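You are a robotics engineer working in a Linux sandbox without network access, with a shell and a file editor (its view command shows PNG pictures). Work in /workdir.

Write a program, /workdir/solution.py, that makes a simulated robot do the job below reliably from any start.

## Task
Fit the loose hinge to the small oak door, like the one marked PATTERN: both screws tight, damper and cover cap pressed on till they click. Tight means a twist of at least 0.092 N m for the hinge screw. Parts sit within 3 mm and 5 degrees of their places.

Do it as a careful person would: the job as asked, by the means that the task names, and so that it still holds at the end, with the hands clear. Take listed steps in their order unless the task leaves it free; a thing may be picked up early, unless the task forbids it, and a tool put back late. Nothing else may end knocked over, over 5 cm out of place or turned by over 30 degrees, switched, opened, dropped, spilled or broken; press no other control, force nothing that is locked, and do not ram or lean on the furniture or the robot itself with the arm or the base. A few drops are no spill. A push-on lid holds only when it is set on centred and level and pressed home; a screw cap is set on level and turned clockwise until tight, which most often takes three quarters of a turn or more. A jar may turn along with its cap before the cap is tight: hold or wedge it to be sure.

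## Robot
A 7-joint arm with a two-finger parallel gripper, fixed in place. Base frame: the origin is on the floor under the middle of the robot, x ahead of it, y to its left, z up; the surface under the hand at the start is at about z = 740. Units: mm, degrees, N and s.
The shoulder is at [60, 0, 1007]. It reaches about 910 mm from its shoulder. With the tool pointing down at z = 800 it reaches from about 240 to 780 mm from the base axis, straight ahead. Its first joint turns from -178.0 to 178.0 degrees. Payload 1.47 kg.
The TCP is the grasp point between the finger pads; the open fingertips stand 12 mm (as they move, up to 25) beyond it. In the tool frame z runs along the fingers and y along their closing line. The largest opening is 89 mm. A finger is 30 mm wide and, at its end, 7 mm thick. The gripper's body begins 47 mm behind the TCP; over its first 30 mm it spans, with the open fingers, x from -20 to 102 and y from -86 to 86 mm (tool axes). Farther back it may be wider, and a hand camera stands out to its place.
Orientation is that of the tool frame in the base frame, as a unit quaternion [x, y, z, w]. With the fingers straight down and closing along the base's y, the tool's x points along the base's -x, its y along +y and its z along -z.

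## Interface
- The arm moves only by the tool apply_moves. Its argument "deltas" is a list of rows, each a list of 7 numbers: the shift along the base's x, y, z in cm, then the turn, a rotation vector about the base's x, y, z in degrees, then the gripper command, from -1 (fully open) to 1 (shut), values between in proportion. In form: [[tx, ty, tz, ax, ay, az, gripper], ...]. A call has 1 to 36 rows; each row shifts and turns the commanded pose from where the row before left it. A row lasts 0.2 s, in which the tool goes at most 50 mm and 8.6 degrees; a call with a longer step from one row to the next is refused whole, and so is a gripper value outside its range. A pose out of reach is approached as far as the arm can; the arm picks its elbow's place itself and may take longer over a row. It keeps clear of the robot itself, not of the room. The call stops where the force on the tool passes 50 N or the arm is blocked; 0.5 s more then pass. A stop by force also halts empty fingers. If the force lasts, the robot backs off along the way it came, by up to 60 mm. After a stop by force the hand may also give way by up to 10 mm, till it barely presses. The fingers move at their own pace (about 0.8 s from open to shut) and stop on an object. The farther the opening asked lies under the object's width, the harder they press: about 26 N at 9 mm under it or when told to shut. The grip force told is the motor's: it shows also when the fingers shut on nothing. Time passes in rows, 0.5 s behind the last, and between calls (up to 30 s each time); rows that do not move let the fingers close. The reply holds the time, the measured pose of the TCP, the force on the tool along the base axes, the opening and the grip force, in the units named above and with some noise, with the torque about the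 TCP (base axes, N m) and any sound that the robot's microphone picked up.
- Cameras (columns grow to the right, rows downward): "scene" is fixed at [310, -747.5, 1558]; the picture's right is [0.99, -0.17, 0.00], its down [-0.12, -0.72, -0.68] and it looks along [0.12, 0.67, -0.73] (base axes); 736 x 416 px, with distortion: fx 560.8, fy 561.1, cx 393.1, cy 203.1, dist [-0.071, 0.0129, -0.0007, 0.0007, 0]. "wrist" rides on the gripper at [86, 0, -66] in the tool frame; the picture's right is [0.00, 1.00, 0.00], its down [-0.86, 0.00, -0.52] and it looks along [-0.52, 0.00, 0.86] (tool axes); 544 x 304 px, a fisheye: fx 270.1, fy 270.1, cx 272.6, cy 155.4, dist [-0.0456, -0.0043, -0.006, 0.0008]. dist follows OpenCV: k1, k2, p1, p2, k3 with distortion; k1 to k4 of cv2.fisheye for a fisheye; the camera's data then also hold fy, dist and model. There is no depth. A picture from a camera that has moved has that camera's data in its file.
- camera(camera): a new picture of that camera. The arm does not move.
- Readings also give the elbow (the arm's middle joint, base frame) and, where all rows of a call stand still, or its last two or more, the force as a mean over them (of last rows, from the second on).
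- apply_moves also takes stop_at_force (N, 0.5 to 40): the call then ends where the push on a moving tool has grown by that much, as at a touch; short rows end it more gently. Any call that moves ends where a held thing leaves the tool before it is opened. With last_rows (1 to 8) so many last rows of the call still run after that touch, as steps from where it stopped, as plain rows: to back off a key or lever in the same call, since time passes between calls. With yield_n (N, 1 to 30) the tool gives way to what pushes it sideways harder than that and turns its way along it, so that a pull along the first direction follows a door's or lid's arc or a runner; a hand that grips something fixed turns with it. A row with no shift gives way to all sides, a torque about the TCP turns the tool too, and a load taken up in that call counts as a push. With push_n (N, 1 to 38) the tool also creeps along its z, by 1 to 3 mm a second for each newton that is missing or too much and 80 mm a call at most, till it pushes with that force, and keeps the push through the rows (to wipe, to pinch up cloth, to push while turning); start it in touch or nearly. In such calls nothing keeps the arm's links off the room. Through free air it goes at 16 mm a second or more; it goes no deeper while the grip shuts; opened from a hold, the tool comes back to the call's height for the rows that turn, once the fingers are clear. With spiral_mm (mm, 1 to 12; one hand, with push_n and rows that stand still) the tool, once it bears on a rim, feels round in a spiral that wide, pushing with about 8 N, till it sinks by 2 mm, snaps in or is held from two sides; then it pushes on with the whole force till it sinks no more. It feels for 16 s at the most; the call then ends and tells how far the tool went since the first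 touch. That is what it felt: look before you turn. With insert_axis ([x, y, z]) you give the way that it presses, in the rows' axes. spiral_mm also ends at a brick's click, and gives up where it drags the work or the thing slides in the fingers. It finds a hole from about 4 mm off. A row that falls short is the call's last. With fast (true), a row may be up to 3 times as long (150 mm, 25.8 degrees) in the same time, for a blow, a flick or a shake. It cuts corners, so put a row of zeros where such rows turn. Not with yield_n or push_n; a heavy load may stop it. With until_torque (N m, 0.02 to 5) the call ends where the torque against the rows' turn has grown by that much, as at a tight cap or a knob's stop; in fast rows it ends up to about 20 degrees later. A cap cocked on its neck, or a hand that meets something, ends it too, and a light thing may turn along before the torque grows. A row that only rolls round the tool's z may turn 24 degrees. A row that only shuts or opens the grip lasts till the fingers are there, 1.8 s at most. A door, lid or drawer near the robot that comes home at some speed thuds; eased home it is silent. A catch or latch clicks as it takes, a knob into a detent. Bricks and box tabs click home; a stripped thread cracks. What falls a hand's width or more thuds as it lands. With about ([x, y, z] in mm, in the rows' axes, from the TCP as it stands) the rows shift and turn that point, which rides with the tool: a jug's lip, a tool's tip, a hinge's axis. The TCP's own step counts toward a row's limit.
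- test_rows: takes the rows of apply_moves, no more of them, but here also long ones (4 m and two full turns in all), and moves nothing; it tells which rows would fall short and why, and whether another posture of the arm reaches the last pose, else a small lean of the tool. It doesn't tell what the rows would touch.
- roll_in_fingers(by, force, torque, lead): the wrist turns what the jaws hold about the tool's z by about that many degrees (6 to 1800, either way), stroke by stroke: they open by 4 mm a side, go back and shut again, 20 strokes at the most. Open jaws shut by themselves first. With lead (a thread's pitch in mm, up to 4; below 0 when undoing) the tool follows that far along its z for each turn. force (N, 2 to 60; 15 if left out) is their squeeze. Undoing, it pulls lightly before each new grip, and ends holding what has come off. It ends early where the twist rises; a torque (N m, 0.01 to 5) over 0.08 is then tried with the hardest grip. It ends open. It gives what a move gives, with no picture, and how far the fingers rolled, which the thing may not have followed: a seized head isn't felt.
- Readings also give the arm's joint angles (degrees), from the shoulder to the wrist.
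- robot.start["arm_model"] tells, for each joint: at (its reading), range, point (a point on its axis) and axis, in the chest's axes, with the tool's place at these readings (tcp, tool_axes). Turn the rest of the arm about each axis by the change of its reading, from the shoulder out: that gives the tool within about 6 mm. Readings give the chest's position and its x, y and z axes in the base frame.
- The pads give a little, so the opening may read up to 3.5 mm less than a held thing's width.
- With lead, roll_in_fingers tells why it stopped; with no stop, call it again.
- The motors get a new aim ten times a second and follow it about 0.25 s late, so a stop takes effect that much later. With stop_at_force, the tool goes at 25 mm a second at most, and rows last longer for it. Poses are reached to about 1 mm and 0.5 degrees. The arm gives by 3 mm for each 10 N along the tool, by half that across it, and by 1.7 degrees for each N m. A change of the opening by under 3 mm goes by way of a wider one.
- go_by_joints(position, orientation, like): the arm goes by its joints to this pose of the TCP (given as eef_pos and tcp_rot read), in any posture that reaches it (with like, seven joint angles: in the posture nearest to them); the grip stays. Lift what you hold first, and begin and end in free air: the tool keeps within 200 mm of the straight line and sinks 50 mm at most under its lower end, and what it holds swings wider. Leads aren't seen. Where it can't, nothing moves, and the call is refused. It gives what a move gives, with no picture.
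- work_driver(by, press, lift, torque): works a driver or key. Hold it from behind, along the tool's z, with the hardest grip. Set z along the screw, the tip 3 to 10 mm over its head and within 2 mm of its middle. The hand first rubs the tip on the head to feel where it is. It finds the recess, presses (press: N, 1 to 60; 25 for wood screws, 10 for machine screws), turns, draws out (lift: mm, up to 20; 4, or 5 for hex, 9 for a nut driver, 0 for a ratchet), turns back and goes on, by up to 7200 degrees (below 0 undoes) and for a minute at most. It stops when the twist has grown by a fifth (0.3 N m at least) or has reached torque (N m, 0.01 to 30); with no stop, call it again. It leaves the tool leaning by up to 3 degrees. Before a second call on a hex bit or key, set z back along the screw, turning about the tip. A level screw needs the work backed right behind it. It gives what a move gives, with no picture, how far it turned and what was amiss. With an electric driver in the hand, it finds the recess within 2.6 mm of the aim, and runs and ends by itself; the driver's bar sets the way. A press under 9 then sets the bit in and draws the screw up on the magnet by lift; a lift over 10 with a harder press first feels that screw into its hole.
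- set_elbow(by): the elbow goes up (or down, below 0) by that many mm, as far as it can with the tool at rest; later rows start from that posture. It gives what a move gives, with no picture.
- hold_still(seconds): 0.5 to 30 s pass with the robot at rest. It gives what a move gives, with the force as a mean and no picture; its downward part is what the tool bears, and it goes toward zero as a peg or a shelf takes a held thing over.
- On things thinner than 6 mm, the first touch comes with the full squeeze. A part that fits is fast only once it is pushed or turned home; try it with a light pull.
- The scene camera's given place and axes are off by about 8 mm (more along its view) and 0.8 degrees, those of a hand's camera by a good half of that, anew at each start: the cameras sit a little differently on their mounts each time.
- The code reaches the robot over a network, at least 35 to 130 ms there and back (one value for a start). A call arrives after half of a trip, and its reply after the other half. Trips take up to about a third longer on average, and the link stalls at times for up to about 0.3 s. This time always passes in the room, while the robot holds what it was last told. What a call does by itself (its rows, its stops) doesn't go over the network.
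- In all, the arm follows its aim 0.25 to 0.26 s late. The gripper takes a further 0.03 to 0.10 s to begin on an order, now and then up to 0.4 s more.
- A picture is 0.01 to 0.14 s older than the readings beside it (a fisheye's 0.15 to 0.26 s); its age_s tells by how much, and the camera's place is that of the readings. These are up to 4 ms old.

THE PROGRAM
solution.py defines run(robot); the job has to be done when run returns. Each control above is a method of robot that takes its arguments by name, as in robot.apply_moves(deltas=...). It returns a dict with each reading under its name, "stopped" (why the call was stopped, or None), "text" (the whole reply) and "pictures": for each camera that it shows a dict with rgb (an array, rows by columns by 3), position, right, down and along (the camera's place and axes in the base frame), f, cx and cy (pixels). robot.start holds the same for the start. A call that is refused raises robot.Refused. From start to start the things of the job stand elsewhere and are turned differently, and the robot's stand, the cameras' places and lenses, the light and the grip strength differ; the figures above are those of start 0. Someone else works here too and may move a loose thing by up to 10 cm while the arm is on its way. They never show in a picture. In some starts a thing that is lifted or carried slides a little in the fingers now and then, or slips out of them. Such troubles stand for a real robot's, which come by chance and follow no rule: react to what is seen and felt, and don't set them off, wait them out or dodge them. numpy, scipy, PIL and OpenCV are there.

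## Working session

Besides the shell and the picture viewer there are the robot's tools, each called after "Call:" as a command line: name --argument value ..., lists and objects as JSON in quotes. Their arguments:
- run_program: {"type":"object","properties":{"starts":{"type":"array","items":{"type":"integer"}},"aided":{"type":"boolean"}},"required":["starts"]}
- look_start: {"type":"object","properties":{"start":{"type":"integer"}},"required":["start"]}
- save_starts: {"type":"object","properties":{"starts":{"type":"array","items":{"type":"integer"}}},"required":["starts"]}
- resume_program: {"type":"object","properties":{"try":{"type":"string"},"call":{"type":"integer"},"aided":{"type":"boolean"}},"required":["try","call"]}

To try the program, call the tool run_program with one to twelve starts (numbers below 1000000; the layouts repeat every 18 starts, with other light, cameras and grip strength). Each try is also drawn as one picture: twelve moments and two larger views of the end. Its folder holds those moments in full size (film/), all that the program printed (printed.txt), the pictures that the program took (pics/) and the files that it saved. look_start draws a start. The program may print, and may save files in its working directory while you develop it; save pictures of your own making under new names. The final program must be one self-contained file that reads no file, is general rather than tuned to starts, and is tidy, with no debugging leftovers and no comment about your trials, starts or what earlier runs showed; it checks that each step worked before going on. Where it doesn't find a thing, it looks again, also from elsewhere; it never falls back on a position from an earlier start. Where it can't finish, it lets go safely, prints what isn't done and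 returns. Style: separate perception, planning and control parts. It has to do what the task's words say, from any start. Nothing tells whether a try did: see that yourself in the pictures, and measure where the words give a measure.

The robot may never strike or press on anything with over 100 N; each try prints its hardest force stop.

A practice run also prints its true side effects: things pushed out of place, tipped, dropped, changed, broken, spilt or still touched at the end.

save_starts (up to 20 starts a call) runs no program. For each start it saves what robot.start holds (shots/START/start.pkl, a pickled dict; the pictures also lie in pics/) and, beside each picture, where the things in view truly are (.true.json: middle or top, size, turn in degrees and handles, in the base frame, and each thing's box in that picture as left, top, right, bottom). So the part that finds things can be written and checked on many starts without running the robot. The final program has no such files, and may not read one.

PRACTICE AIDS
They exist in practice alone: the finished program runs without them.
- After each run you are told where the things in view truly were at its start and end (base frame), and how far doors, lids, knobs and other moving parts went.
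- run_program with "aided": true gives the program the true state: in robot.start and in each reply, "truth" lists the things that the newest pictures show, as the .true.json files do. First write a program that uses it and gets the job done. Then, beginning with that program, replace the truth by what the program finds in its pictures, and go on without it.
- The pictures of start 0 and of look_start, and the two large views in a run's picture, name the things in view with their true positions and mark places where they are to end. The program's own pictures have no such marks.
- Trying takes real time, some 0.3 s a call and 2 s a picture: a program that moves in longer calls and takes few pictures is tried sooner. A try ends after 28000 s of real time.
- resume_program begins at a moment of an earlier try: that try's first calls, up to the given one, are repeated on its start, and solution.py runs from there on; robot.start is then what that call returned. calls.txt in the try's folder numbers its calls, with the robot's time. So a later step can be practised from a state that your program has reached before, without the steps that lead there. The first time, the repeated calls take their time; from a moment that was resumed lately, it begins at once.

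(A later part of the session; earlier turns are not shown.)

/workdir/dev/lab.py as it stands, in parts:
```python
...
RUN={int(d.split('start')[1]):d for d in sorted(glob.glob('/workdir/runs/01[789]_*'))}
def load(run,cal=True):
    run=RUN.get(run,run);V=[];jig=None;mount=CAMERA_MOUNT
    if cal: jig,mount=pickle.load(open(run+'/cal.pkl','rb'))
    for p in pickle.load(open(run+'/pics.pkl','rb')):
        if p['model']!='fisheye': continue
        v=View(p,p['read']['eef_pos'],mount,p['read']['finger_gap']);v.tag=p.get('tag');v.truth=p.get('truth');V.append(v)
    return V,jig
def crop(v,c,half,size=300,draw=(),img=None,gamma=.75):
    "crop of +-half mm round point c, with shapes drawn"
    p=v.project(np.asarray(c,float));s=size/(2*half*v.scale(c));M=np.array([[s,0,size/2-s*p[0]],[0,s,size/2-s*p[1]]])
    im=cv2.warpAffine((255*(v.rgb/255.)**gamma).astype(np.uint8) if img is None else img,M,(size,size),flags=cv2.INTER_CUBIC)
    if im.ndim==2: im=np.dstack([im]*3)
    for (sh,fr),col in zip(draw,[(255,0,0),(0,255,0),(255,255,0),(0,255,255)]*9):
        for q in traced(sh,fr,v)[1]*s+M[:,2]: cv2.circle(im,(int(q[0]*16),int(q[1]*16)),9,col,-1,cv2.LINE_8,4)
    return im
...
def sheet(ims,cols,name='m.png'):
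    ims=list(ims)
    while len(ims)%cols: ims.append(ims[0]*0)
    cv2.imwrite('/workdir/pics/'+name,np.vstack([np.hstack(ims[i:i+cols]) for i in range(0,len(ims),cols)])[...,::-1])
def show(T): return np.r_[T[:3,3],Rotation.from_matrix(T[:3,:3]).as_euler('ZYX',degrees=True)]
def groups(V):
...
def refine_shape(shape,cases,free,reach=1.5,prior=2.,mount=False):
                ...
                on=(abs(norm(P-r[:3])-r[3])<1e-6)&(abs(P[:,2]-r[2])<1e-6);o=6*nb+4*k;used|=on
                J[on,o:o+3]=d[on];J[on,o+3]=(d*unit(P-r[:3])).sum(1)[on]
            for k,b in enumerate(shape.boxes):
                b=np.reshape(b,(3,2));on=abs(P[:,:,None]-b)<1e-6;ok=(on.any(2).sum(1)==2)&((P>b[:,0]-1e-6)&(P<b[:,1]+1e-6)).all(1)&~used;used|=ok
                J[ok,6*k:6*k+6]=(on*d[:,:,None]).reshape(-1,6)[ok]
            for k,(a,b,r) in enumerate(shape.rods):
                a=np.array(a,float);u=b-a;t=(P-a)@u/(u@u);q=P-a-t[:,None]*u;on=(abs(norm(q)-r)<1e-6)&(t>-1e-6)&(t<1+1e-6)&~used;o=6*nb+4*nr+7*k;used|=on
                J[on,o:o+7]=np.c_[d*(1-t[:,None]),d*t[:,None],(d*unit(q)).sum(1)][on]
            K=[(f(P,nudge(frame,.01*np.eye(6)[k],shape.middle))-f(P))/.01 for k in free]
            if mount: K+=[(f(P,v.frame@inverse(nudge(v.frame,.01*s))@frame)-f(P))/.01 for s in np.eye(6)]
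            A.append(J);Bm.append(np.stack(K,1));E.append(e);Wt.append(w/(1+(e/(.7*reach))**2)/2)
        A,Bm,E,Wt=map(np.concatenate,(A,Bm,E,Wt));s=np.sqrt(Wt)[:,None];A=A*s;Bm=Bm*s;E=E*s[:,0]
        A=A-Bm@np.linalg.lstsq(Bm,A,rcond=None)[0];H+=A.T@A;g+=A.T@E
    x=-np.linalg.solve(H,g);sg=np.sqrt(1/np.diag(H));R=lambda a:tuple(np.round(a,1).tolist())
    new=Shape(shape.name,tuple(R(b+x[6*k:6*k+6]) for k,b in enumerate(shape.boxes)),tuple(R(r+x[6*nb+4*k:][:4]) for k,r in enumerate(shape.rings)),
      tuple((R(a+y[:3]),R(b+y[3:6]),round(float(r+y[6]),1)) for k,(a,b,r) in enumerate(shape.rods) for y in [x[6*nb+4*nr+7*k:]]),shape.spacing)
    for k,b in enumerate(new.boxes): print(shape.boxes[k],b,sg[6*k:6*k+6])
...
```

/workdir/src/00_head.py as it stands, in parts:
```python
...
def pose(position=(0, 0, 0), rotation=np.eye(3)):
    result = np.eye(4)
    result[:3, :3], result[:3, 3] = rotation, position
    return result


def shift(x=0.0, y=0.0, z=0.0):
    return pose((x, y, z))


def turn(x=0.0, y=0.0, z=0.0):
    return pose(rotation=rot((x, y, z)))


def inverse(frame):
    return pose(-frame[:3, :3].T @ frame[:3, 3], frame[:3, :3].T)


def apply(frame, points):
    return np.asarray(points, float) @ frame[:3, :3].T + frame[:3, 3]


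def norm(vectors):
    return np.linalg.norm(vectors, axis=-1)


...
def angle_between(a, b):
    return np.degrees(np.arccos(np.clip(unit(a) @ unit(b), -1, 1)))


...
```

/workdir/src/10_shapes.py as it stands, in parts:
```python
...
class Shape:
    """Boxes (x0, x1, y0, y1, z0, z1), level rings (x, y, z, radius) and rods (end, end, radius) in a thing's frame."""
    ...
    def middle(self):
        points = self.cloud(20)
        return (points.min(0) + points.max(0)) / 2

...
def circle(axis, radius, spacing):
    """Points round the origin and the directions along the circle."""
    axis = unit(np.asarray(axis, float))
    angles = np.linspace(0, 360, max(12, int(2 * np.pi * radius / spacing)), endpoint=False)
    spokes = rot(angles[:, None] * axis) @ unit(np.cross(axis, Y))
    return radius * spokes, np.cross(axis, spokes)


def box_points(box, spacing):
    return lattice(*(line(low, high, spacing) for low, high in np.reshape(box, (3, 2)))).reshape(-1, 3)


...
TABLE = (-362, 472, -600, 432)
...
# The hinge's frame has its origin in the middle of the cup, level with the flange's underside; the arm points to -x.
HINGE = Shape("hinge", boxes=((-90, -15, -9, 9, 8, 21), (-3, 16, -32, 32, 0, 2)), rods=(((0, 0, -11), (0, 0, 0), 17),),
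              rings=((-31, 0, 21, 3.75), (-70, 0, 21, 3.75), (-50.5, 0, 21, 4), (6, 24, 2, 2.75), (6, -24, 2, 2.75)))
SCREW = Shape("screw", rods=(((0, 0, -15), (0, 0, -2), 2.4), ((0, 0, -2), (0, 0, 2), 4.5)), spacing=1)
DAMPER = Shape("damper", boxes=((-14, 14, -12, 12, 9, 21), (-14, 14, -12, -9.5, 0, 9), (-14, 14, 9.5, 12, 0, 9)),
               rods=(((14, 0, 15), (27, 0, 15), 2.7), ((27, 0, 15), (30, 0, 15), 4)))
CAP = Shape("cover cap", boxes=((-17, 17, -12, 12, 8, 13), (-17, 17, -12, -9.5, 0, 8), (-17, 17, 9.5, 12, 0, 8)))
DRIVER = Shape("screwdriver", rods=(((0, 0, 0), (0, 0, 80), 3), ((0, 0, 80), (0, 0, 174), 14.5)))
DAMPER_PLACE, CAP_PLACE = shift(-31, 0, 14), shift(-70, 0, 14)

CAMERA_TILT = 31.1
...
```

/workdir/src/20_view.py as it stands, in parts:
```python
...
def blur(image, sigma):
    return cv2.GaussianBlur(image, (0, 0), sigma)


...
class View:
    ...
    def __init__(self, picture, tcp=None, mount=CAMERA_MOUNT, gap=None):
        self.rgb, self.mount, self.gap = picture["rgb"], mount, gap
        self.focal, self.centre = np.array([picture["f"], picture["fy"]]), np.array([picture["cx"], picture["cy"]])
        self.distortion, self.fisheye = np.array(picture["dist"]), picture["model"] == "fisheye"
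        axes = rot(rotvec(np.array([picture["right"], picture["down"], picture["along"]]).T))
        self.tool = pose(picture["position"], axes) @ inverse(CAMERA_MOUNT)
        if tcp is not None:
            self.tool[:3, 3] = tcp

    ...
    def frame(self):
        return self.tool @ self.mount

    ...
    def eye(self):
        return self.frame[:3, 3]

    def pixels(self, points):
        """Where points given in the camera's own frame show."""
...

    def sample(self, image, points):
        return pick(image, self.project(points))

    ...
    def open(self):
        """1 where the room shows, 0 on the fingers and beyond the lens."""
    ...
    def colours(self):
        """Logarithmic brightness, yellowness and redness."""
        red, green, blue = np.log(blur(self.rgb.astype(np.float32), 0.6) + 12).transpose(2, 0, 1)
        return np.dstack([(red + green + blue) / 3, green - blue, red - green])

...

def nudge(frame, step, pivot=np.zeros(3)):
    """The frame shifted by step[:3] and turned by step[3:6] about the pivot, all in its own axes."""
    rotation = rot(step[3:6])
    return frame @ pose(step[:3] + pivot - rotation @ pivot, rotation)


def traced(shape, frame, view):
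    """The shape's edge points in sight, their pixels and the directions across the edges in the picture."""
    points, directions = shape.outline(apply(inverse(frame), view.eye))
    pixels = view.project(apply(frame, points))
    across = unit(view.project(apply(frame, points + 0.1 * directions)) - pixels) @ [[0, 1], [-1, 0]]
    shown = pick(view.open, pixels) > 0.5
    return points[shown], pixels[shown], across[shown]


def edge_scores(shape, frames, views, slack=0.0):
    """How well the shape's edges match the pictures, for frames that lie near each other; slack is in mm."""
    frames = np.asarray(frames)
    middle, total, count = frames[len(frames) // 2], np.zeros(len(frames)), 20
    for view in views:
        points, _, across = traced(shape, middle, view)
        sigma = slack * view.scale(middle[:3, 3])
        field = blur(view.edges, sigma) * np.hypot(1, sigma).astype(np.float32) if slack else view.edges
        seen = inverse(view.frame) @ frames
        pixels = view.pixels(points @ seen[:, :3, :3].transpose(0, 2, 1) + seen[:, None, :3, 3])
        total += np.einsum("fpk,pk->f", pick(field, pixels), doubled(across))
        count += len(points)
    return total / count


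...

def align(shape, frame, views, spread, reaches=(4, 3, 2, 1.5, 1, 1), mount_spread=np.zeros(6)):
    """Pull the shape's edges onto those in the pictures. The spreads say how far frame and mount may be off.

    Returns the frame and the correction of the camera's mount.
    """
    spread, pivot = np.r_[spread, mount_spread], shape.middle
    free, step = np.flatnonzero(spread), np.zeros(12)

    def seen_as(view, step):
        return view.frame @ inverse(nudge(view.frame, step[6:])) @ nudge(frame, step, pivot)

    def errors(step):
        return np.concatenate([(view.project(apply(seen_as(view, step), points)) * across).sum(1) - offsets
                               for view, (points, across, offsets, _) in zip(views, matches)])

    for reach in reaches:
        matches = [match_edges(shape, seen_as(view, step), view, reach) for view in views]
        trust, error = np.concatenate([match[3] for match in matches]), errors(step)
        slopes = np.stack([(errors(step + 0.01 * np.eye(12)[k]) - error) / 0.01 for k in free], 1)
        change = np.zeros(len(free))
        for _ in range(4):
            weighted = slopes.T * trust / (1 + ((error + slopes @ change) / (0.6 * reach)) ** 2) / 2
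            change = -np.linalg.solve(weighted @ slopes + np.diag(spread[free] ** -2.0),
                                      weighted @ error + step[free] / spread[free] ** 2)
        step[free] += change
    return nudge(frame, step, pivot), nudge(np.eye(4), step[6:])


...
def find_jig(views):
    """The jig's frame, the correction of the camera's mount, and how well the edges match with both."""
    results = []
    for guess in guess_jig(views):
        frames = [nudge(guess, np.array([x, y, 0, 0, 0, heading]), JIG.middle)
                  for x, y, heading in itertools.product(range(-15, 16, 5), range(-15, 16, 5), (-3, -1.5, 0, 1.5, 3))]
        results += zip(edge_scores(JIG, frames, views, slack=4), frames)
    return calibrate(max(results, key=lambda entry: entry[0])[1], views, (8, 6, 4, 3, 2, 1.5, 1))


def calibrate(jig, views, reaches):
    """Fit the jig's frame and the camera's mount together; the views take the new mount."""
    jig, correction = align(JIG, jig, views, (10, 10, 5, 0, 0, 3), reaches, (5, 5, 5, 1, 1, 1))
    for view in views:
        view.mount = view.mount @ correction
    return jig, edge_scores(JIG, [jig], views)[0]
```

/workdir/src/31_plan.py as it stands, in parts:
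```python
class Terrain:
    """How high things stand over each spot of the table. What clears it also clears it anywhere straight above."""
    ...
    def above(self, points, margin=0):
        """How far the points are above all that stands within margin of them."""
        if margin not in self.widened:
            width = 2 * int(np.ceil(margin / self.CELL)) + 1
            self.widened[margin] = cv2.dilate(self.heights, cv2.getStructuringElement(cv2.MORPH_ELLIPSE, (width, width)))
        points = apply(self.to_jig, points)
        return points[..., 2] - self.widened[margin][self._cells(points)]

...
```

View /workdir/pics/m.png

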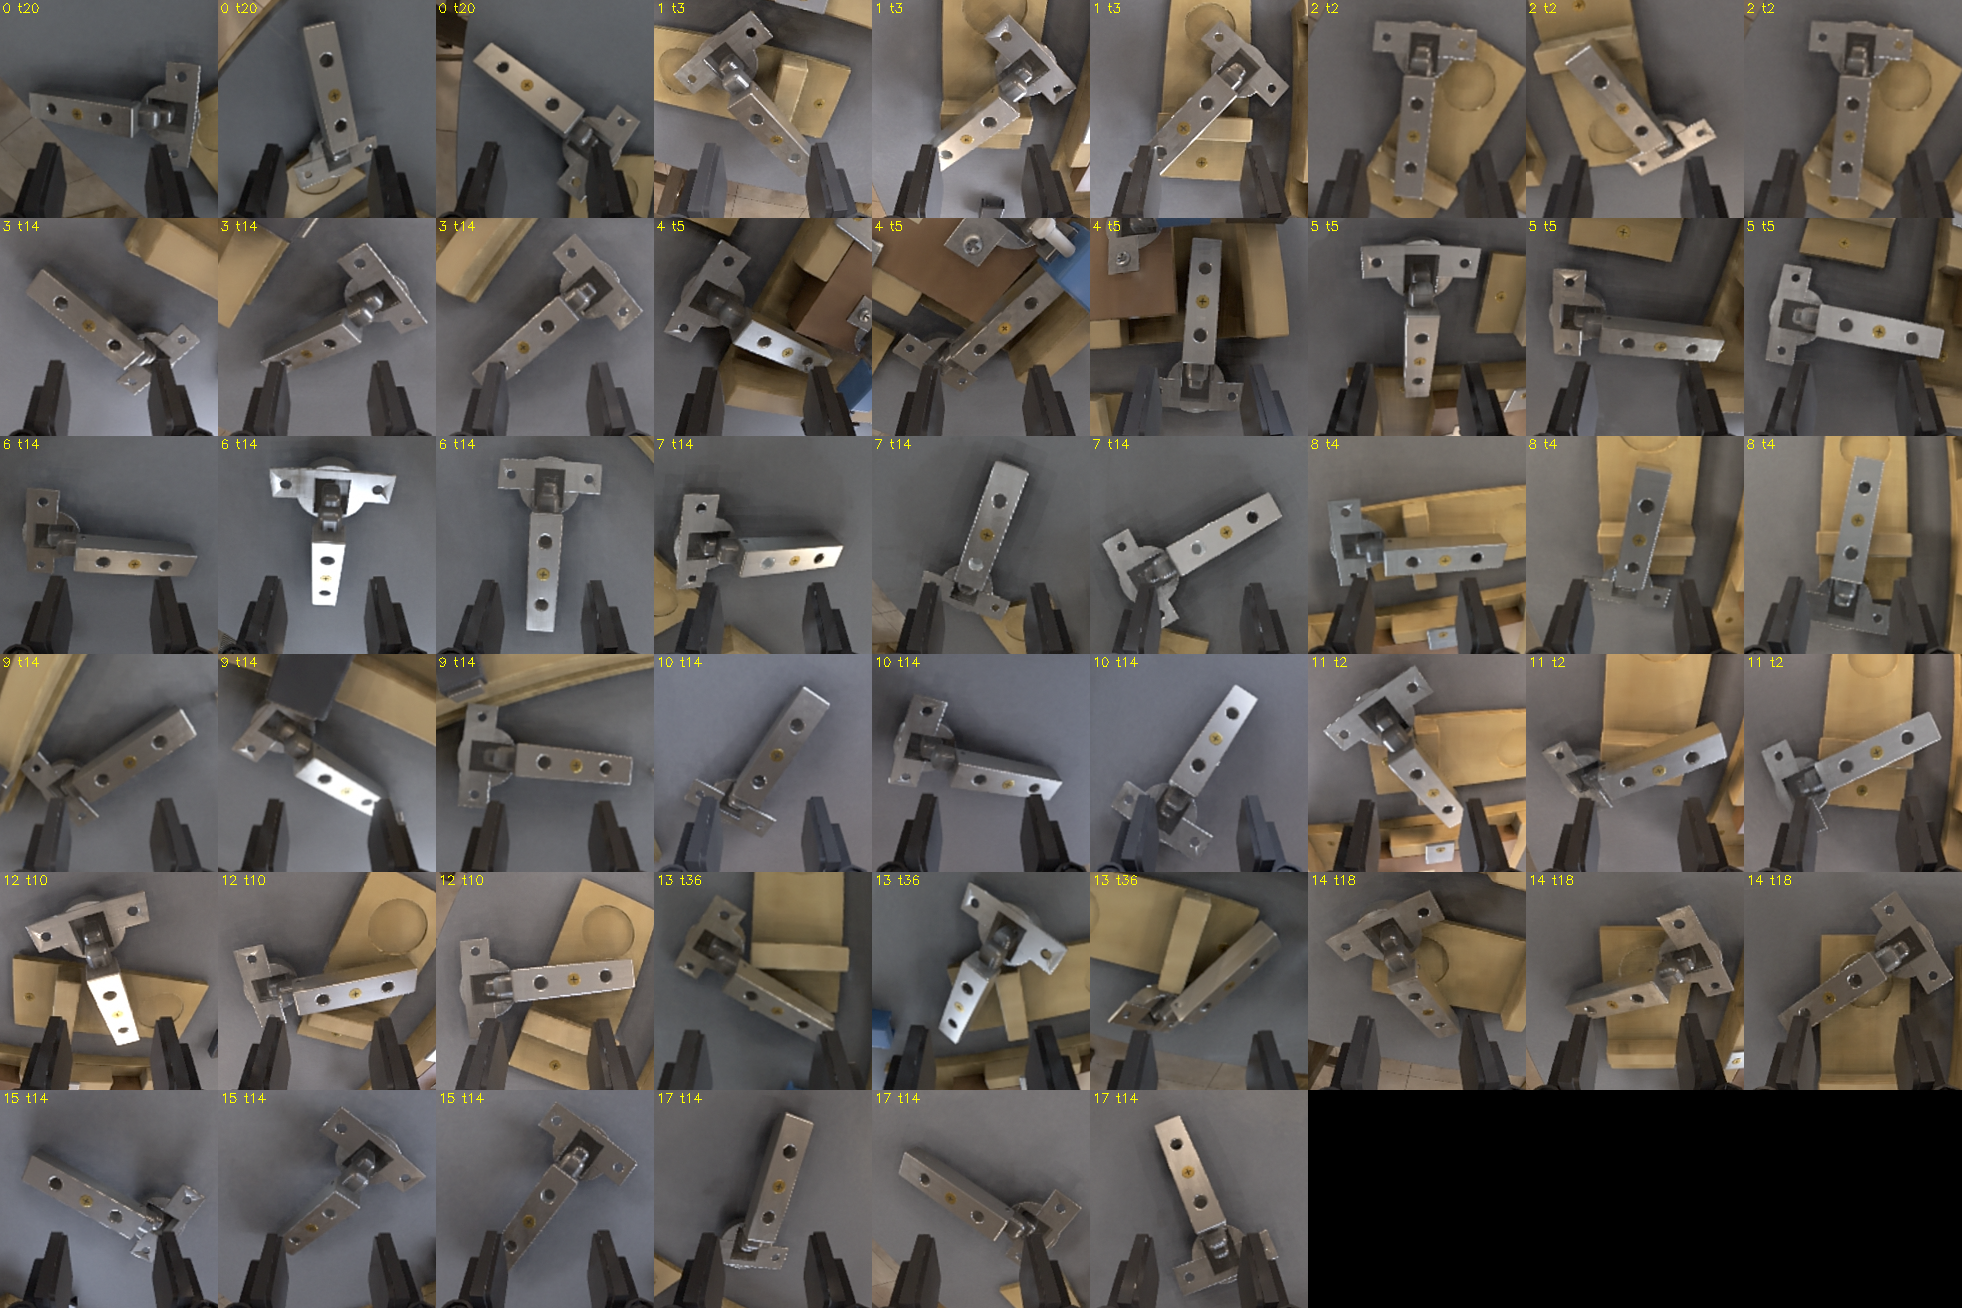

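View /workdir/pics/m2.png

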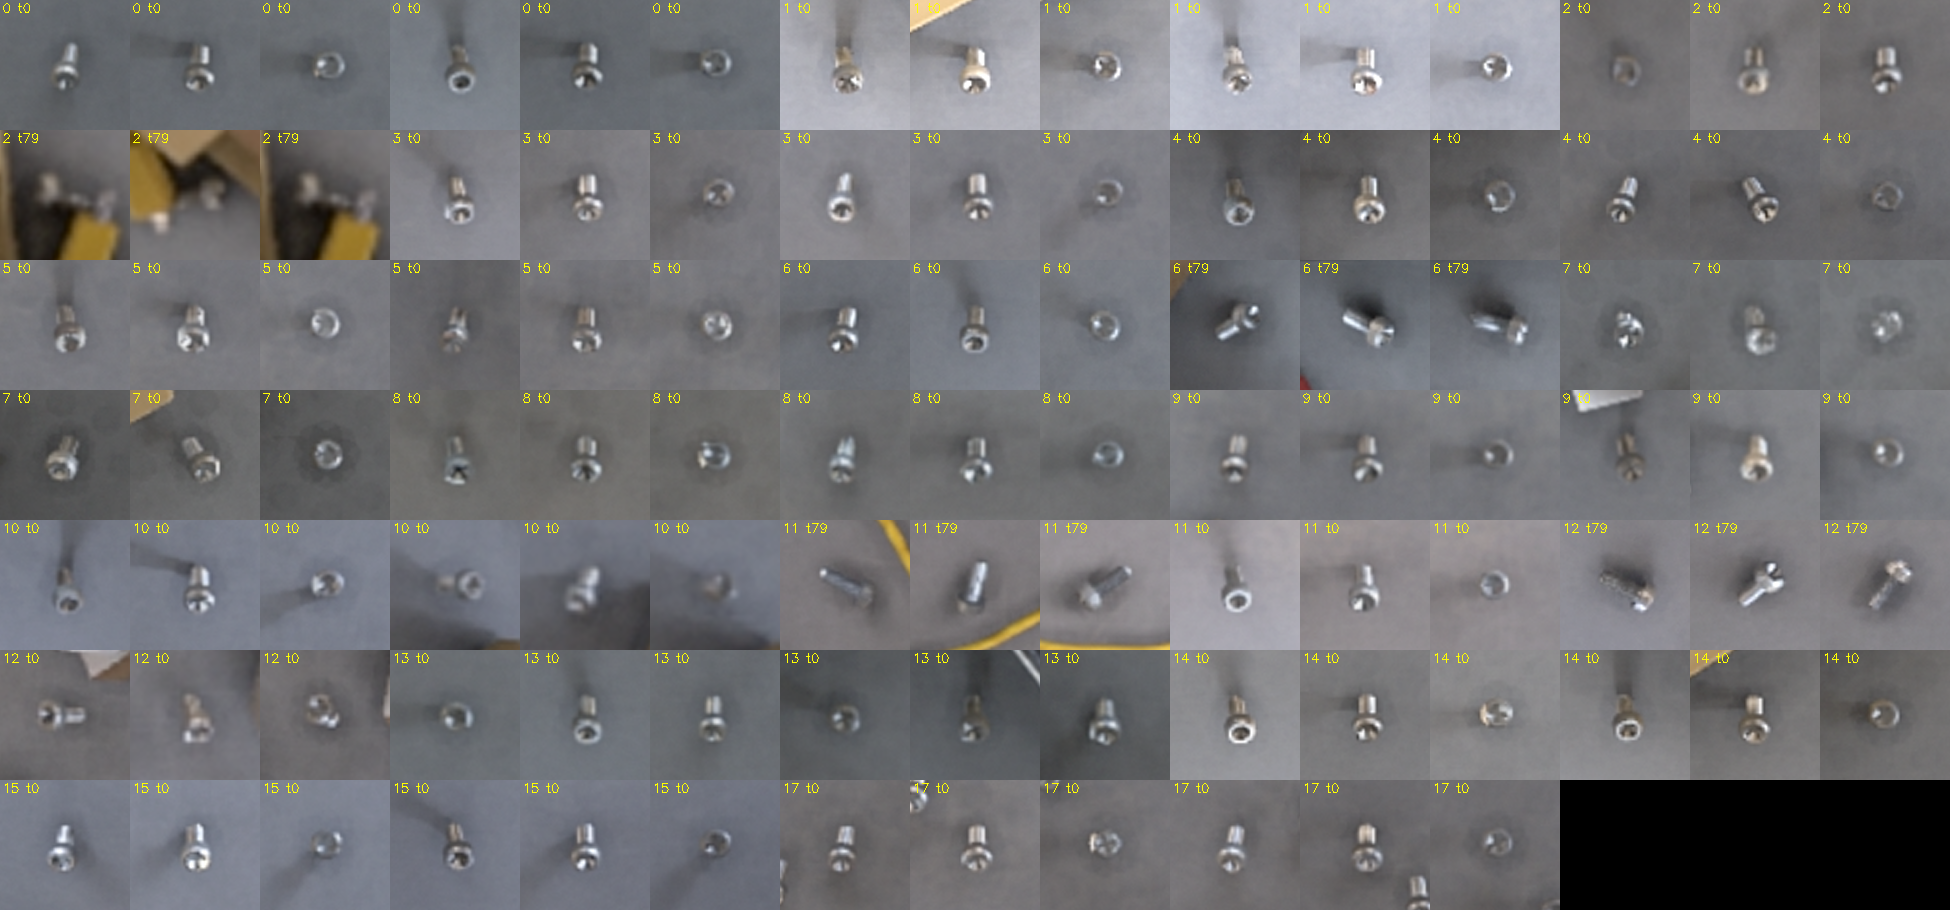

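```bash
cd /workdir && python3 - <<'E'
s=open('/workdir/src/10_shapes.py').read()
a=s.index('HINGE = ');b=s.index('DRIVER = ')
s=s[:a]+'''HINGE = Shape("hinge", boxes=((-90, -15, -9, 9, 8, 21), (-3, 16, -32, 32, 0, 2)),
              rods=(((0, 0, -11), (0, 0, 0), 17), ((0, 0, 0), (0, 0, 1.5), 18.5)),
              rings=((-31, 0, 21, 3.75), (-70, 0, 21, 3.75), (-50.5, 0, 21, 4), (6, 24, 2, 2.75), (6, -24, 2, 2.75)))
SCREW = Shape("screw", rods=(((0, 0, -15), (0, 0, -2), 2.4), ((0, 0, -2), (0, 0, 2), 4.5)), spacing=1)
DAMPER = Shape("damper", rods=(((14, 0, 15), (27, 0, 15), 2.8), ((27, 0, 15), (30, 0, 15), 4.3)), boxes=(
    (-13.9, 13.9, -11.9, 11.9, 9.6, 20.3), (-13.9, 13.9, -11.9, -9.6, 0, 9.6), (-13.9, 13.9, 9.6, 11.9, 0, 9.6)))
CAP = Shape("cover cap", boxes=(
    (-16.8, 16.8, -11.8, 11.8, 8.6, 12.3), (-16.8, 16.8, -11.8, -9.9, 0, 8.6), (-16.8, 16.8, 9.9, 11.8, 0, 8.6)))
'''+s[b:]
open('/workdir/src/10_shapes.py','w').write(s)
s=open('/workdir/src/20_view.py').read()
s=s.replace('''    def sample(self''','''    def rays(self, pixels):
        """The directions in which the hand's camera sees these pixels."""
        flat = cv2.fisheye.undistortPoints(((pixels - self.centre) / self.focal)[None], np.eye(3), self.distortion)[0]
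        return np.c_[flat, np.ones(len(flat))] @ self.frame[:3, :3].T

    def sample(self''')
s=s.replace('''

def nudge(''','''
    def soft_edges(self, sigma):
        sigma = round(2 * sigma) / 2
        if sigma not in self.softened:
            self.softened[sigma] = blur(self.edges, sigma) * (1 + sigma ** 2) ** 0.5 if sigma else self.edges
        return self.softened[sigma]


def nudge(''')
s=s.replace('''        sigma = slack * view.scale(middle[:3, 3])
        field = blur(view.edges, sigma) * np.hypot(1, sigma).astype(np.float32) if slack else view.edges
''','''        field = view.soft_edges(slack * view.scale(middle[:3, 3]))
''')
s=s.replace('''self.rgb, self.mount, self.gap = picture["rgb"], mount, gap''','''self.rgb, self.mount, self.gap, self.softened = picture["rgb"], mount, gap, {}''')
open('/workdir/src/20_view.py','w').write(s)
E
cat > src/21_parts.py <<'E'
def disc(radius, thickness=-1):
    size = int(np.ceil(radius))
    return cv2.circle(np.zeros((2 * size + 1,) * 2, np.uint8), (size, size), int(round(radius)), 1, thickness)


def brass_cue(colours, scale):
    """A small yellow spot with grey all round it: the adjusting screw on the hinge's arm."""
    yellow = blur(colours[..., 1], 0.8 * scale)
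    return (yellow - cv2.dilate(yellow, disc(6.5 * scale, 1))) / 0.12


def blue_cue(colours, scale):
    return blur(np.clip((-colours[..., 1] - colours[..., 2] - 0.2) / 0.25, 0, 1), 6 * scale)


def dark_cue(colours, scale):
    """A grey patch of the cap's size that is darker than the surface round it."""
    light = blur(colours[..., 0], scale)
    filled = cv2.morphologyEx(light, cv2.MORPH_CLOSE, np.ones((int(50 * scale),) * 2))
    dark = np.clip((filled - light) / 0.4, 0, 1) * (norm(colours[..., 1:]) < 0.17)
    return 2 * (blur(dark, 7 * scale) - blur(dark, 20 * scale))


def glint_cue(colours, scale):
    """A small patch of fine grey detail that doesn't run on like an edge."""
    codes = np.clip((colours - [2.5, -2, -2]) * 75, 0, 255).astype(np.uint8)
    detail = norm(codes.astype(np.float32) - cv2.medianBlur(codes, 2 * int(6 * scale) + 3)) / 75
    grey = np.clip((0.25 - norm(colours[..., 1:])) / 0.1, 0, 1)
    detail = np.clip((detail - 0.03) / 0.15, 0, 1) * grey
    return 3.5 * (blur(detail, 2.8 * scale) - 1.3 * blur(detail, 8 * scale))


def spot(views, cue, grey, heights, plausible):
    """Points that stand out by the cue in several views, best first, with their votes."""
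    maps, points = [], []
    for view in views:
        scale = view.focal[0] * -view.frame[2, 2] / (view.eye[2] - heights[0] - 10)
        response = (cue(view.colours - grey, scale) * view.open).astype(np.float32)
        rows, columns = np.nonzero((response == cv2.dilate(response, np.ones((9, 9)))) & (response > 0.1))
        best = np.argsort(-response[rows, columns])[:60]
        rays = view.rays(np.vstack([np.c_[columns[best], rows[best]], view.centre]))
        points.append(view.eye + rays[:, None] * ((heights - view.eye[2]) / rays[:, 2:])[..., None])
        maps.append(np.clip(response, 0, 1))
    points = np.concatenate(points).reshape(-1, 3)
    points = points[plausible(points)]
    weights = np.array([view.sample(view.open, points) * view.scale(points) ** 2 for view in views])
    weights /= weights.max(0) + 1e-9
    values = np.sqrt([view.sample(response, points) for view, response in zip(views, maps)])
    votes = (weights * values).sum(0) / np.maximum(weights.sum(0) + 0.2, 2)
    found = []
    while len(found) < 8 and votes.max(initial=0) > 0.2:
        found.append((points[votes.argmax()], votes.max()))
        votes[norm((points - found[-1][0])[:, :2]) < 14] = 0
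    return found


def table_grey(views, jig):
    """The tint that the bare table has in these pictures."""
    points = apply(jig, box_points((-250, 300, -100, 400, 0, 0), 20))
    points = points[Terrain(jig).above(points, 30) > -1]
    tints = np.concatenate([view.sample(view.colours, points)[view.sample(view.open, points) == 1] for view in views])
    return np.median(tints, 0) * np.float32([0, 1, 1])


E
cat >> dev/lab.py <<'E'
def truths(V,key):
    out={}
    for v in V:
        for t in v.truth:
            if key in t['name']: out[tuple(t['centre'])]=t
    return list(out.values())
E
cat > t.py <<'E'
import sys;sys.path.insert(0,'dev')
from lab import *
for key,cue,lo,hi,tol in [('loose',brass_cue,5,45,28),('damper',blue_cue,8,20,14),('cap',dark_cue,4,14,14),('hinge screw',glint_cue,2,14,10)]:
  print(key)
  for i in sorted(RUN):
    V,jig=load(i);W=[v for v in V if v.tag=='survey'];ter=Terrain(jig);g=table_grey(W,jig)
    def ok(p):
        q=apply(inverse(jig),p);a=ter.above(p)
        return (a>lo)&(a<hi)&(q[:,0]>TABLE[0])&(q[:,0]<TABLE[1])&(q[:,1]>-350)&(q[:,1]<TABLE[3])
    t0=time.time();F=spot(W,cue,g,740+np.arange(2,80,2.),ok);T=[t['centre'] for t in truths(W,key)]
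    print(i,'%.1fs'%(time.time()-t0),len(T),*[('*%.2f[%.0f]'%(s,norm(p-T).min()) if norm(p-T).min()<tol else '%.2f(%d,%d,%d)'%(s,*apply(inverse(jig),p))) for p,s in F])
E
python3 t.py
```

```text
loose
0 0.0s 1 *0.76[22] 0.61(-49,179,52) 0.51(52,248,38) 0.48(-149,-1,8) 0.46(50,-68,38) 0.45(-228,104,16) 0.44(0,-144,20) 0.43(146,-206,78)
1 0.0s 1 *0.89[21] 0.59(-51,179,55) 0.52(51,247,39) 0.49(-84,-135,57) 0.48(-154,-159,15) 0.47(-45,-134,49) 0.45(-16,-132,37) 0.44(-25,-120,53)
2 0.0s 1 0.71(-51,180,53) *0.61[23] 0.50(-43,-58,17) 0.47(134,338,19) 0.44(-42,240,17) 0.44(-1,-145,19) 0.42(51,248,39) 0.40(158,-204,77)
3 0.0s 1 *0.94[21] 0.73(-50,179,53) 0.58(14,318,11) 0.54(-209,-47,9) 0.50(51,247,39) 0.42(-46,239,17) 0.41(51,-66,39) 0.36(-42,-57,17)
4 0.0s 1 *0.88[22] 0.53(-49,179,51) 0.49(-42,-135,49) 0.48(17,320,11) 0.47(-8,-216,7) 0.45(-122,9,5) 0.43(-44,-60,17) 0.42(-81,-136,57)
5 0.0s 1 *0.95[22] 0.58(-50,180,53) 0.49(-139,-3,15) 0.48(-11,-215,7) 0.45(51,-67,39) 0.44(49,248,39) 0.42(446,404,43) 0.42(455,418,33)
6 0.0s 1 *0.90[20] 0.65(-50,180,55) 0.56(17,319,11) 0.52(-43,240,17) 0.48(-43,-115,19) 0.46(148,-209,77) 0.44(-22,-131,19) 0.44(469,30,19)
7 0.0s 1 *0.91[20] 0.64(-51,180,55) 0.54(-43,-134,51) 0.50(-43,-60,17) 0.47(-43,241,17) 0.47(17,319,11) 0.46(49,-67,39) 0.45(168,-188,43)
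8 0.0s 1 *0.71[22] 0.52(-50,180,53) 0.51(51,247,39) 0.50(-45,240,17) 0.49(192,-267,77) 0.48(-46,-132,51) 0.46(-43,-59,17) 0.45(145,-201,77)
9 0.0s 1 *0.92[21] 0.53(-50,181,54) 0.44(49,248,40) 0.43(-162,79,10) 0.42(-43,241,18) 0.41(149,-201,78) 0.41(50,-67,40) 0.36(-38,-64,26)
10 0.0s 1 *0.80[21] 0.54(-44,-115,19) 0.50(422,-171,43) 0.50(438,-172,33) 0.50(454,-173,23) 0.47(50,247,39) 0.46(-158,18,5) 0.45(470,-174,13)
11 0.0s 1 *0.70[22] 0.48(-50,179,53) 0.42(-56,-131,29) 0.40(51,-68,39) 0.38(-212,59,15) 0.37(151,-203,77) 0.36(17,-267,5) 0.36(-18,-214,27)
12 0.0s 1 *0.79[20] 0.62(-51,179,55) 0.53(-44,-137,49) 0.51(-43,-115,19) 0.48(-62,-129,19) 0.47(17,320,11) 0.47(-128,117,17) 0.45(-24,-129,19)
13 0.0s 1 *0.77[22] 0.40(-45,239,17) *0.39[23] 0.39(-2,-143,19) 0.39(447,-156,21) 0.39(464,-158,11) 0.38(156,-204,77) 0.38(52,246,39)
14 0.0s 1 *0.71[22] 0.66(-50,180,53) 0.49(-130,181,17) 0.46(-62,-129,19) 0.44(17,321,11) 0.41(51,-68,39) 0.40(-26,-209,43) 0.39(-114,-335,43)
15 0.0s 1 *0.84[20] 0.62(-50,179,54) 0.56(-196,124,10) 0.52(19,319,12) 0.49(466,-65,44) 0.41(67,-54,68) 0.40(-10,-214,12) 0.40(154,-194,68)
17 0.0s 1 *0.89[21] 0.53(-51,181,55) 0.53(-47,-134,49) 0.51(-44,-60,17) 0.50(192,-258,77) 0.49(49,246,39) 0.44(16,320,11) 0.44(164,-193,39)
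damper
0 0.0s 1 *0.89[10] 0.77(-20,175,48) 0.58(-22,193,38) 0.45(-36,191,24) 0.35(-35,162,30) 0.30(-9,201,38) 0.26(-37,210,30) 0.21(-59,182,30)
1 0.0s 1 *0.92[8] 0.80(-22,184,41) 0.60(-36,188,29) 0.47(-44,171,31) 0.44(-29,204,31) 0.33(-37,158,25)
2 0.0s 1 *0.89[9] 0.73(-22,171,41) 0.69(-129,318,19) 0.57(-36,189,31) 0.57(-39,169,31) 0.27(-39,204,31)
3 0.0s 1 *0.81[10] 0.80(-23,186,41) *0.64[11] 0.61(-37,166,31) 0.58(217,429,9) 0.53(-36,189,27) 0.39(204,396,9) 0.26(-46,154,25)
4 0.0s 1 *0.87[11] 0.75(-22,185,39) 0.61(-37,188,31) 0.58(-14,172,45) 0.56(-38,164,31) 0.42(-49,172,31) 0.38(-20,159,39) 0.24(-28,206,31)
5 0.0s 1 *0.88[10] 0.74(-22,184,41) 0.64(-20,169,39) 0.61(-36,188,31) 0.33(-20,199,39) 0.31(-53,177,31)
6 0.0s 1 *0.87[9] 0.78(-22,175,45) 0.68(-77,351,19) 0.61(-37,172,31) 0.59(-35,189,31) 0.32(-22,200,39) 0.28(-42,210,31) 0.24(-55,200,31)
7 0.0s 1 *0.87[12] 0.78(-23,183,43) 0.60(-37,187,31) 0.60(-127,68,9) 0.51(-39,170,31) 0.31(-35,206,31)
8 0.0s 1 *0.93[10] 0.82(-23,182,41) 0.55(-36,187,27) 0.55(-37,163,31) 0.31(-104,152,15) 0.28(-28,207,29) 0.22(-51,166,21)
9 0.0s 1 *0.89[8] 0.75(-23,183,42) *0.72[7] 0.64(-20,169,40) 0.57(-37,187,30) 0.45(-36,160,30) 0.40(-21,197,40) 0.22(-41,207,30)
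10 0.0s 1 *0.88[10] 0.72(-23,173,41) 0.63(-36,187,31) *0.56[6] 0.52(-44,172,31) 0.23(-33,207,31)
11 0.0s 1 *0.91[9] 0.75(-22,184,41) 0.67(-38,186,31) *0.62[12] 0.58(-22,198,39) *0.57[11] 0.34(-41,206,31) 0.31(-35,158,31)
12 0.0s 1 *0.89[9] 0.74(-22,184,41) 0.62(-36,188,31) 0.55(-41,172,31) 0.24(-34,209,31)
13 0.0s 1 *0.90[9] 0.79(-23,185,43) 0.72(-22,171,41) 0.59(-37,189,31) 0.49(-38,163,31) 0.44(-22,199,39) 0.39(-51,173,31) 0.23(-28,213,23)
14 0.0s 1 *0.86[12] 0.74(-22,183,41) 0.62(-37,187,31) 0.39(-37,163,31) 0.32(-41,206,31) 0.25(-57,178,31)
15 0.0s 1 *0.89[8] 0.77(-23,183,44) 0.65(-24,302,18) 0.40(-34,192,22) 0.37(-34,163,30)
17 0.0s 1 *0.89[11] 0.75(-22,183,43) 0.57(-22,165,49) 0.55(-40,171,31) 0.53(-34,190,25) 0.50(-21,197,39) 0.33(-30,209,29) 0.23(-56,193,31)
cap
0 0.1s 1 0.91(-77,181,50) *0.91[7] 0.86(0,176,36) 0.82(-209,152,4) 0.80(-62,-89,8) 0.78(-169,202,12) 0.78(100,-193,10) 0.77(-64,188,48)
1 0.1s 1 0.95(-65,180,49) *0.91[5] 0.89(-146,93,5) 0.85(-79,313,13) 0.83(-105,-2,9) 0.80(162,-22,13) 0.80(-41,269,13) 0.79(160,-8,13)
2 0.1s 1 0.93(-66,180,49) *0.92[3] 0.85(5,177,35) *0.82[13] 0.78(110,273,13) 0.77(144,-186,5) 0.77(-3,-88,9) 0.76(-58,351,13)
3 0.1s 1 0.92(-65,179,51) *0.85[9] 0.82(-123,119,7) 0.82(124,270,13) 0.80(-38,-88,7) 0.79(120,-187,5) 0.77(4,178,35) 0.77(141,-187,5)
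4 0.1s 1 0.87(-69,182,43) 0.84(-131,83,5) 0.83(0,181,35) 0.83(-117,84,9) 0.82(122,268,9) *0.79[4] 0.77(-108,-45,9) 0.76(124,-188,5)
5 0.1s 1 0.94(-66,179,51) *0.89[5] 0.83(3,179,35) 0.81(-149,127,5) 0.78(159,195,13) 0.77(157,215,13) 0.77(102,-193,5) 0.76(-130,-13,7)
6 0.1s 1 *0.93[3] 0.93(-67,178,51) 0.86(2,181,35) 0.84(-27,-86,11) 0.84(-47,-89,5) 0.79(-231,154,9) 0.78(144,-185,5) 0.74(102,271,9)
7 0.1s 1 0.93(-68,179,51) 0.83(5,177,35) *0.80[12] 0.78(-107,96,13) *0.78[11] 0.76(176,311,11) 0.74(-106,35,13) 0.74(-21,266,13)
8 0.1s 1 0.93(-66,179,51) *0.90[7] 0.86(119,273,7) 0.82(2,180,35) 0.80(-110,192,13) 0.79(-32,276,11) 0.76(-25,299,5) 0.76(8,333,19)
9 0.1s 1 *0.94[4] 0.91(-67,179,52) *0.86[13] 0.84(2,181,36) 0.79(-38,377,6) 0.77(110,273,6) 0.76(-112,223,12) 0.76(-120,340,6)
10 0.1s 1 0.94(-69,178,49) *0.89[8] 0.83(0,176,35) *0.82[14] 0.81(-160,175,7) 0.80(-41,270,13) 0.80(-184,127,9) 0.77(158,225,13)
11 0.1s 1 0.94(-73,180,49) *0.89[8] 0.87(4,175,35) 0.85(-195,105,5) 0.81(-189,163,9) 0.81(-31,272,13) 0.72(125,271,13) 0.71(111,-271,65)
12 0.1s 1 *0.92[3] 0.88(-64,176,47) 0.83(184,281,7) 0.83(2,178,35) 0.79(-106,111,13) 0.78(193,268,9) 0.76(132,-185,5) 0.76(-78,181,47)
13 0.1s 1 *0.94[2] 0.94(-71,179,51) 0.82(-180,190,13) 0.77(-37,267,9) 0.77(84,358,13) 0.76(-1,177,35) 0.76(-6,341,9) 0.75(55,272,7)
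14 0.1s 1 0.94(-70,179,49) *0.93[5] *0.88[13] 0.82(2,179,35) 0.81(67,364,9) 0.80(-104,25,13) 0.80(-39,271,13) 0.76(-108,196,13)
15 0.1s 1 0.93(-69,178,52) 0.84(-29,-89,6) 0.82(-5,-88,10) 0.78(-47,-86,12) 0.78(9,-90,10) 0.76(94,273,8) 0.75(112,-185,4) 0.75(139,-184,4)
17 0.1s 1 0.94(-67,179,51) *0.94[3] 0.79(2,175,35) 0.77(-82,183,43) 0.77(133,-186,5) 0.76(-44,364,13) 0.75(-55,-88,9) 0.74(119,-187,5)
hinge screw
0 0.3s 2 *0.95[4] 0.93(-230,103,12) *0.90[3] 0.87(-161,170,8) 0.86(39,-49,36) 0.83(25,-264,4) 0.82(-185,198,8) 0.82(23,353,10)
1 0.3s 2 *0.96[4] 0.95(-187,73,11) *0.92[2] 0.92(6,155,33) 0.89(-105,295,5) 0.83(-76,294,3) 0.83(-84,190,51) 0.82(6,206,33)
2 0.3s 2 0.94(-57,350,3) *0.93[4] 0.92(-119,360,13) 0.87(41,229,35) 0.85(-61,379,7) 0.84(60,228,35) 0.82(40,-50,35) 0.80(60,-49,35)
3 0.3s 2 0.94(-127,118,9) 0.93(197,398,9) *0.93[1] 0.90(40,228,35) 0.90(40,-48,35) 0.89(-117,291,7) *0.87[3] 0.87(41,252,35)
4 0.3s 2 0.95(-135,-41,13) *0.92[2] 0.91(40,-49,35) 0.90(-118,78,7) 0.87(58,228,35) *0.85[5] 0.84(41,227,35) 0.83(3,153,35)
5 0.3s 2 0.95(-142,-8,13) *0.93[4] 0.92(60,229,35) *0.90[4] 0.89(41,227,35) 0.89(-85,171,51) 0.86(149,337,3) 0.84(41,-48,35)
6 0.3s 2 0.94(-64,372,13) 0.92(-227,173,3) 0.92(-238,148,7) *0.90[3] 0.89(26,-264,3) 0.86(-258,156,9) 0.85(40,-49,35) 0.84(59,227,35)
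7 0.3s 2 0.96(41,-48,35) *0.93[3] 0.89(59,-48,35) 0.89(60,-72,35) 0.88(40,228,35) 0.86(59,228,35) 0.86(-360,88,9) 0.84(-359,235,9)
8 0.3s 2 0.94(40,228,35) 0.92(59,228,35) *0.92[5] 0.90(40,-48,35) 0.90(-122,277,7) *0.89[2] 0.88(59,-48,35) 0.87(-126,257,5)
9 0.3s 2 0.92(-57,348,4) 0.92(-165,316,12) 0.91(-68,373,6) *0.91[2] 0.86(-37,357,6) *0.86[1] 0.86(59,228,36) 0.85(25,354,8)
10 0.3s 2 *0.94[1] 0.91(-128,353,13) 0.90(-80,372,5) 0.87(-77,344,7) 0.86(41,-49,35) 0.86(41,228,35) 0.85(5,154,35) 0.85(58,353,11)
11 0.3s 2 0.95(-216,58,11) *0.94[1] 0.92(-193,151,7) 0.91(40,-49,35) 0.89(58,228,35) 0.88(-85,172,47) *0.88[5] 0.85(41,226,35)
12 0.3s 2 0.95(-129,120,11) *0.93[1] 0.89(194,268,3) 0.88(40,-49,35) 0.88(-361,54,7) 0.87(-357,23,9) 0.87(188,297,7) *0.85[2]
13 0.3s 2 0.94(-88,317,13) *0.92[3] 0.91(6,155,33) *0.91[2] 0.89(-178,159,7) 0.86(-168,179,5) 0.86(-197,191,7) 0.85(0,292,5)
14 0.3s 2 *0.94[0] 0.93(-134,181,13) 0.93(-227,162,7) 0.92(-207,183,7) *0.92[2] 0.91(-212,147,7) 0.88(-193,167,5) 0.87(40,-50,35)
15 0.3s 2 *0.96[1] 0.94(181,202,4) *0.94[2] 0.94(27,-262,2) 0.90(-51,328,12) 0.86(6,206,34) 0.85(6,154,34) 0.83(39,-50,36)
17 0.3s 2 0.93(40,-49,35) 0.92(-61,376,3) *0.91[0] 0.90(-44,365,3) 0.88(25,-267,5) *0.87[3] 0.86(-85,171,51) 0.85(59,228,35)
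```

```bash
cd /workdir && python3 - <<'E'
s=open('/workdir/src/20_view.py').read()
a=s.index('def nudge(');b=s.index('def traced')
s=s[:a]+'''def nudge(frame, step, anchor):
    """The frame shifted by step[:3] and turned by step[3:6], along the anchor's axes and about its origin."""
    return anchor @ pose(step[:3], rot(step[3:6])) @ inverse(anchor) @ frame


'''+s[b:]
a=s.index('def align(');b=s.index('    def errors(')
s=s[:a]+'''def align(shape, frame, views, spread, reaches=(4, 3, 2, 1.5, 1, 1), anchor=None, mount_spread=np.zeros(6)):
    """Pull the shape's edges onto those in the pictures, and return its frame.

    The spreads say how far the frame (see nudge) and the camera's mount may be off; the views take the better mount.
    """
    anchor = pose(apply(frame, shape.middle)) if anchor is None else anchor
    spread = np.r_[spread, mount_spread]
    free, step = np.flatnonzero(spread), np.zeros(12)

    def seen_as(view, step):
        return nudge(nudge(frame, step, anchor), step[6:], view.frame)

'''+s[b:]
s=s.replace('''    return nudge(frame, step, pivot), nudge(np.eye(4), step[6:])
''','''    for view in views:
        view.mount = view.mount @ inverse(pose(step[6:9], rot(step[9:])))
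    return nudge(frame, step, anchor)
''')
s=s.replace("nudge(guess, np.array([x, y, 0, 0, 0, heading]), JIG.middle)","nudge(guess, (x, y, 0, 0, 0, heading), guess @ pose(JIG.middle))")
s=s.replace('''    jig, correction = align(JIG, jig, views, (10, 10, 5, 0, 0, 3), reaches, (5, 5, 5, 1, 1, 1))
    for view in views:
        view.mount = view.mount @ correction
''','''    jig = align(JIG, jig, views, (10, 10, 5, 0, 0, 3), reaches, mount_spread=(5, 5, 8, 1, 1, 1))
''')
open('/workdir/src/20_view.py','w').write(s)
s=open('/workdir/dev/lab.py').read()
s=s.replace("nudge(frame,.01*np.eye(6)[k],shape.middle)","nudge(frame,.01*np.eye(6)[k],pose(apply(frame,shape.middle)))")
open('/workdir/dev/lab.py','w').write(s)
E
cat > t.py <<'E'
import sys;sys.path.insert(0,'dev')
from lab import *
def hinge_fit(W,p):
    R=[]
    for yaw in range(0,360,12):
        Fs=[pose(p)@turn(z=yaw+d)@turn(y=pi)@turn(x=ro)@shift(50.5,0,-21) for d in(-4,0,4) for pi in(0,-7,-14) for ro in(-30,-15,0,15,30)]
        s=edge_scores(HINGE,Fs,W,1.0);R.append((s.max(),Fs[s.argmax()]))
    R.sort(key=lambda r:-r[0]);O=[]
    for s,F in R[:3]:
        F=align(HINGE,F,W,(3,3,3,10,10,5));O.append((edge_scores(HINGE,[F],W)[0],F,s))
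    return sorted(O,key=lambda r:-r[0])
cases=[];ims=[]
for i in sorted(RUN):
    V,jig=load(i);g=table_grey(V[:11],jig)
    for t,W in groups(V):
        if 'loose' in t['name']:
            t0=time.time();F=spot(W,brass_cue,g,740+np.arange(2,80,1.),lambda p:norm(p-t['centre'])<60)
            O=hinge_fit(W,F[0][0]);H=O[0][1];cases.append((H,W))
            print(i,'%.1f %.2f'%(time.time()-t0,F[0][1]),[(round(float(o[0]),2),round(float(o[2]),2)) for o in O],show(H)[3:],t['yaw']+90,t['tilt'],'%.1f'%angle_between(H[:3,2],Z),apply(inverse(H),t['centre']))
            if i in(3,5,7,12): ims+=[crop(v,apply(H,[-30,0,10]),66,480,[(HINGE,H)]) for v in W[:3]]
pickle.dump([c[0] for c in cases],open('hin.pkl','wb'))
sheet(ims,4)
E
python3 t.py
```

```text
0 0.5 0.93 [(0.96, 0.78), (0.96, 0.56), (0.36, 0.37)] [-123.08  -13.17  -14.92] 234.0 20 19.8 [-36.94  -0.63   4.55]
1 0.5 0.93 [(1.03, 0.8), (1.03, 0.55), (0.44, 0.32)] [ 4.47 -1.99  1.45] 5.0 3 2.5 [-36.83   0.84   4.86]
2 0.3 0.89 [(1.0, 0.98), (1.0, 0.51), (0.47, 0.5)] [24.78 -1.64 -1.79] 25.0 2 2.4 [-36.86  -0.03   5.21]
3 0.5 0.93 [(0.92, 0.34), (0.92, 0.66), (0.87, 0.38)] [-13.74 -14.18  -0.33] -14.0 14 14.2 [-37.03   0.07   5.32]
4 0.5 0.93 [(1.08, 0.6), (1.08, 0.87), (0.44, 0.44)] [81.36 -4.83 -0.16] 81.0 5 4.8 [-36.56  -0.43   4.43]
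5 0.5 0.93 [(1.13, 0.65), (1.13, 1.02), (0.55, 0.43)] [136.12  -4.81  -0.22] 136.0 5 4.8 [-36.65   0.37   4.39]
6 0.5 0.93 [(1.12, 1.05), (1.12, 0.57), (0.41, 0.36)] [ 44.13 -14.12   0.14] 44.0 14 14.1 [-36.71   0.04   5.42]
7 0.5 0.93 [(1.05, 0.45), (1.05, 0.88), (0.47, 0.32)] [134.74 -14.01  -0.52] 135.0 14 14.0 [-36.5   -0.81   4.71]
8 0.5 0.93 [(0.94, 0.78), (0.94, 0.52), (0.45, 0.5)] [-99.48  -3.37   1.28] 260.0 4 3.6 [-36.72  -0.36   4.59]
9 0.5 0.93 [(0.88, 0.77), (0.88, 0.57), (0.36, 0.36)] [ 67.27 -14.08   0.17] 67.0 14 14.1 [-35.83   0.45   5.33]
10 0.5 0.93 [(0.93, 0.79), (0.93, 0.5), (0.42, 0.39)] [ 57.19 -13.84   0.26] 57.0 14 13.8 [-36.26   0.1    5.34]
11 0.5 0.93 [(0.96, 0.44), (0.95, 0.95), (0.49, 0.51)] [120.09  -1.38   0.18] 120.0 2 1.4 [-35.95   0.22   5.39]
12 0.5 0.93 [(1.14, 0.53), (1.14, 0.87), (0.41, 0.46)] [117.39  -9.78   0.66] 118.0 10 9.8 [-36.22  -0.67   5.26]
13 0.8 0.88 [(0.88, 0.39), (0.88, 0.77), (0.31, 0.36)] [ 59.63 -11.74 -34.26] 52.0 36 36.0 [-36.82  -0.04   4.87]
14 0.5 0.93 [(0.95, 0.51), (0.95, 0.68), (0.24, 0.23)] [-101.02  -17.88    1.08] 259.0 18 17.9 [-37.34   0.2    5.67]
15 0.5 0.93 [(0.71, 0.55), (0.69, 0.3), (0.63, 0.36)] [-25.97 -13.46  -0.6 ] -26.0 14 13.5 [-37.23  -0.03   5.83]
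17 0.5 0.93 [(0.98, 0.54), (0.98, 0.52), (0.26, 0.29)] [-147.73  -14.27   -0.45] 212.0 14 14.3 [-36.57   0.01   5.  ]
```

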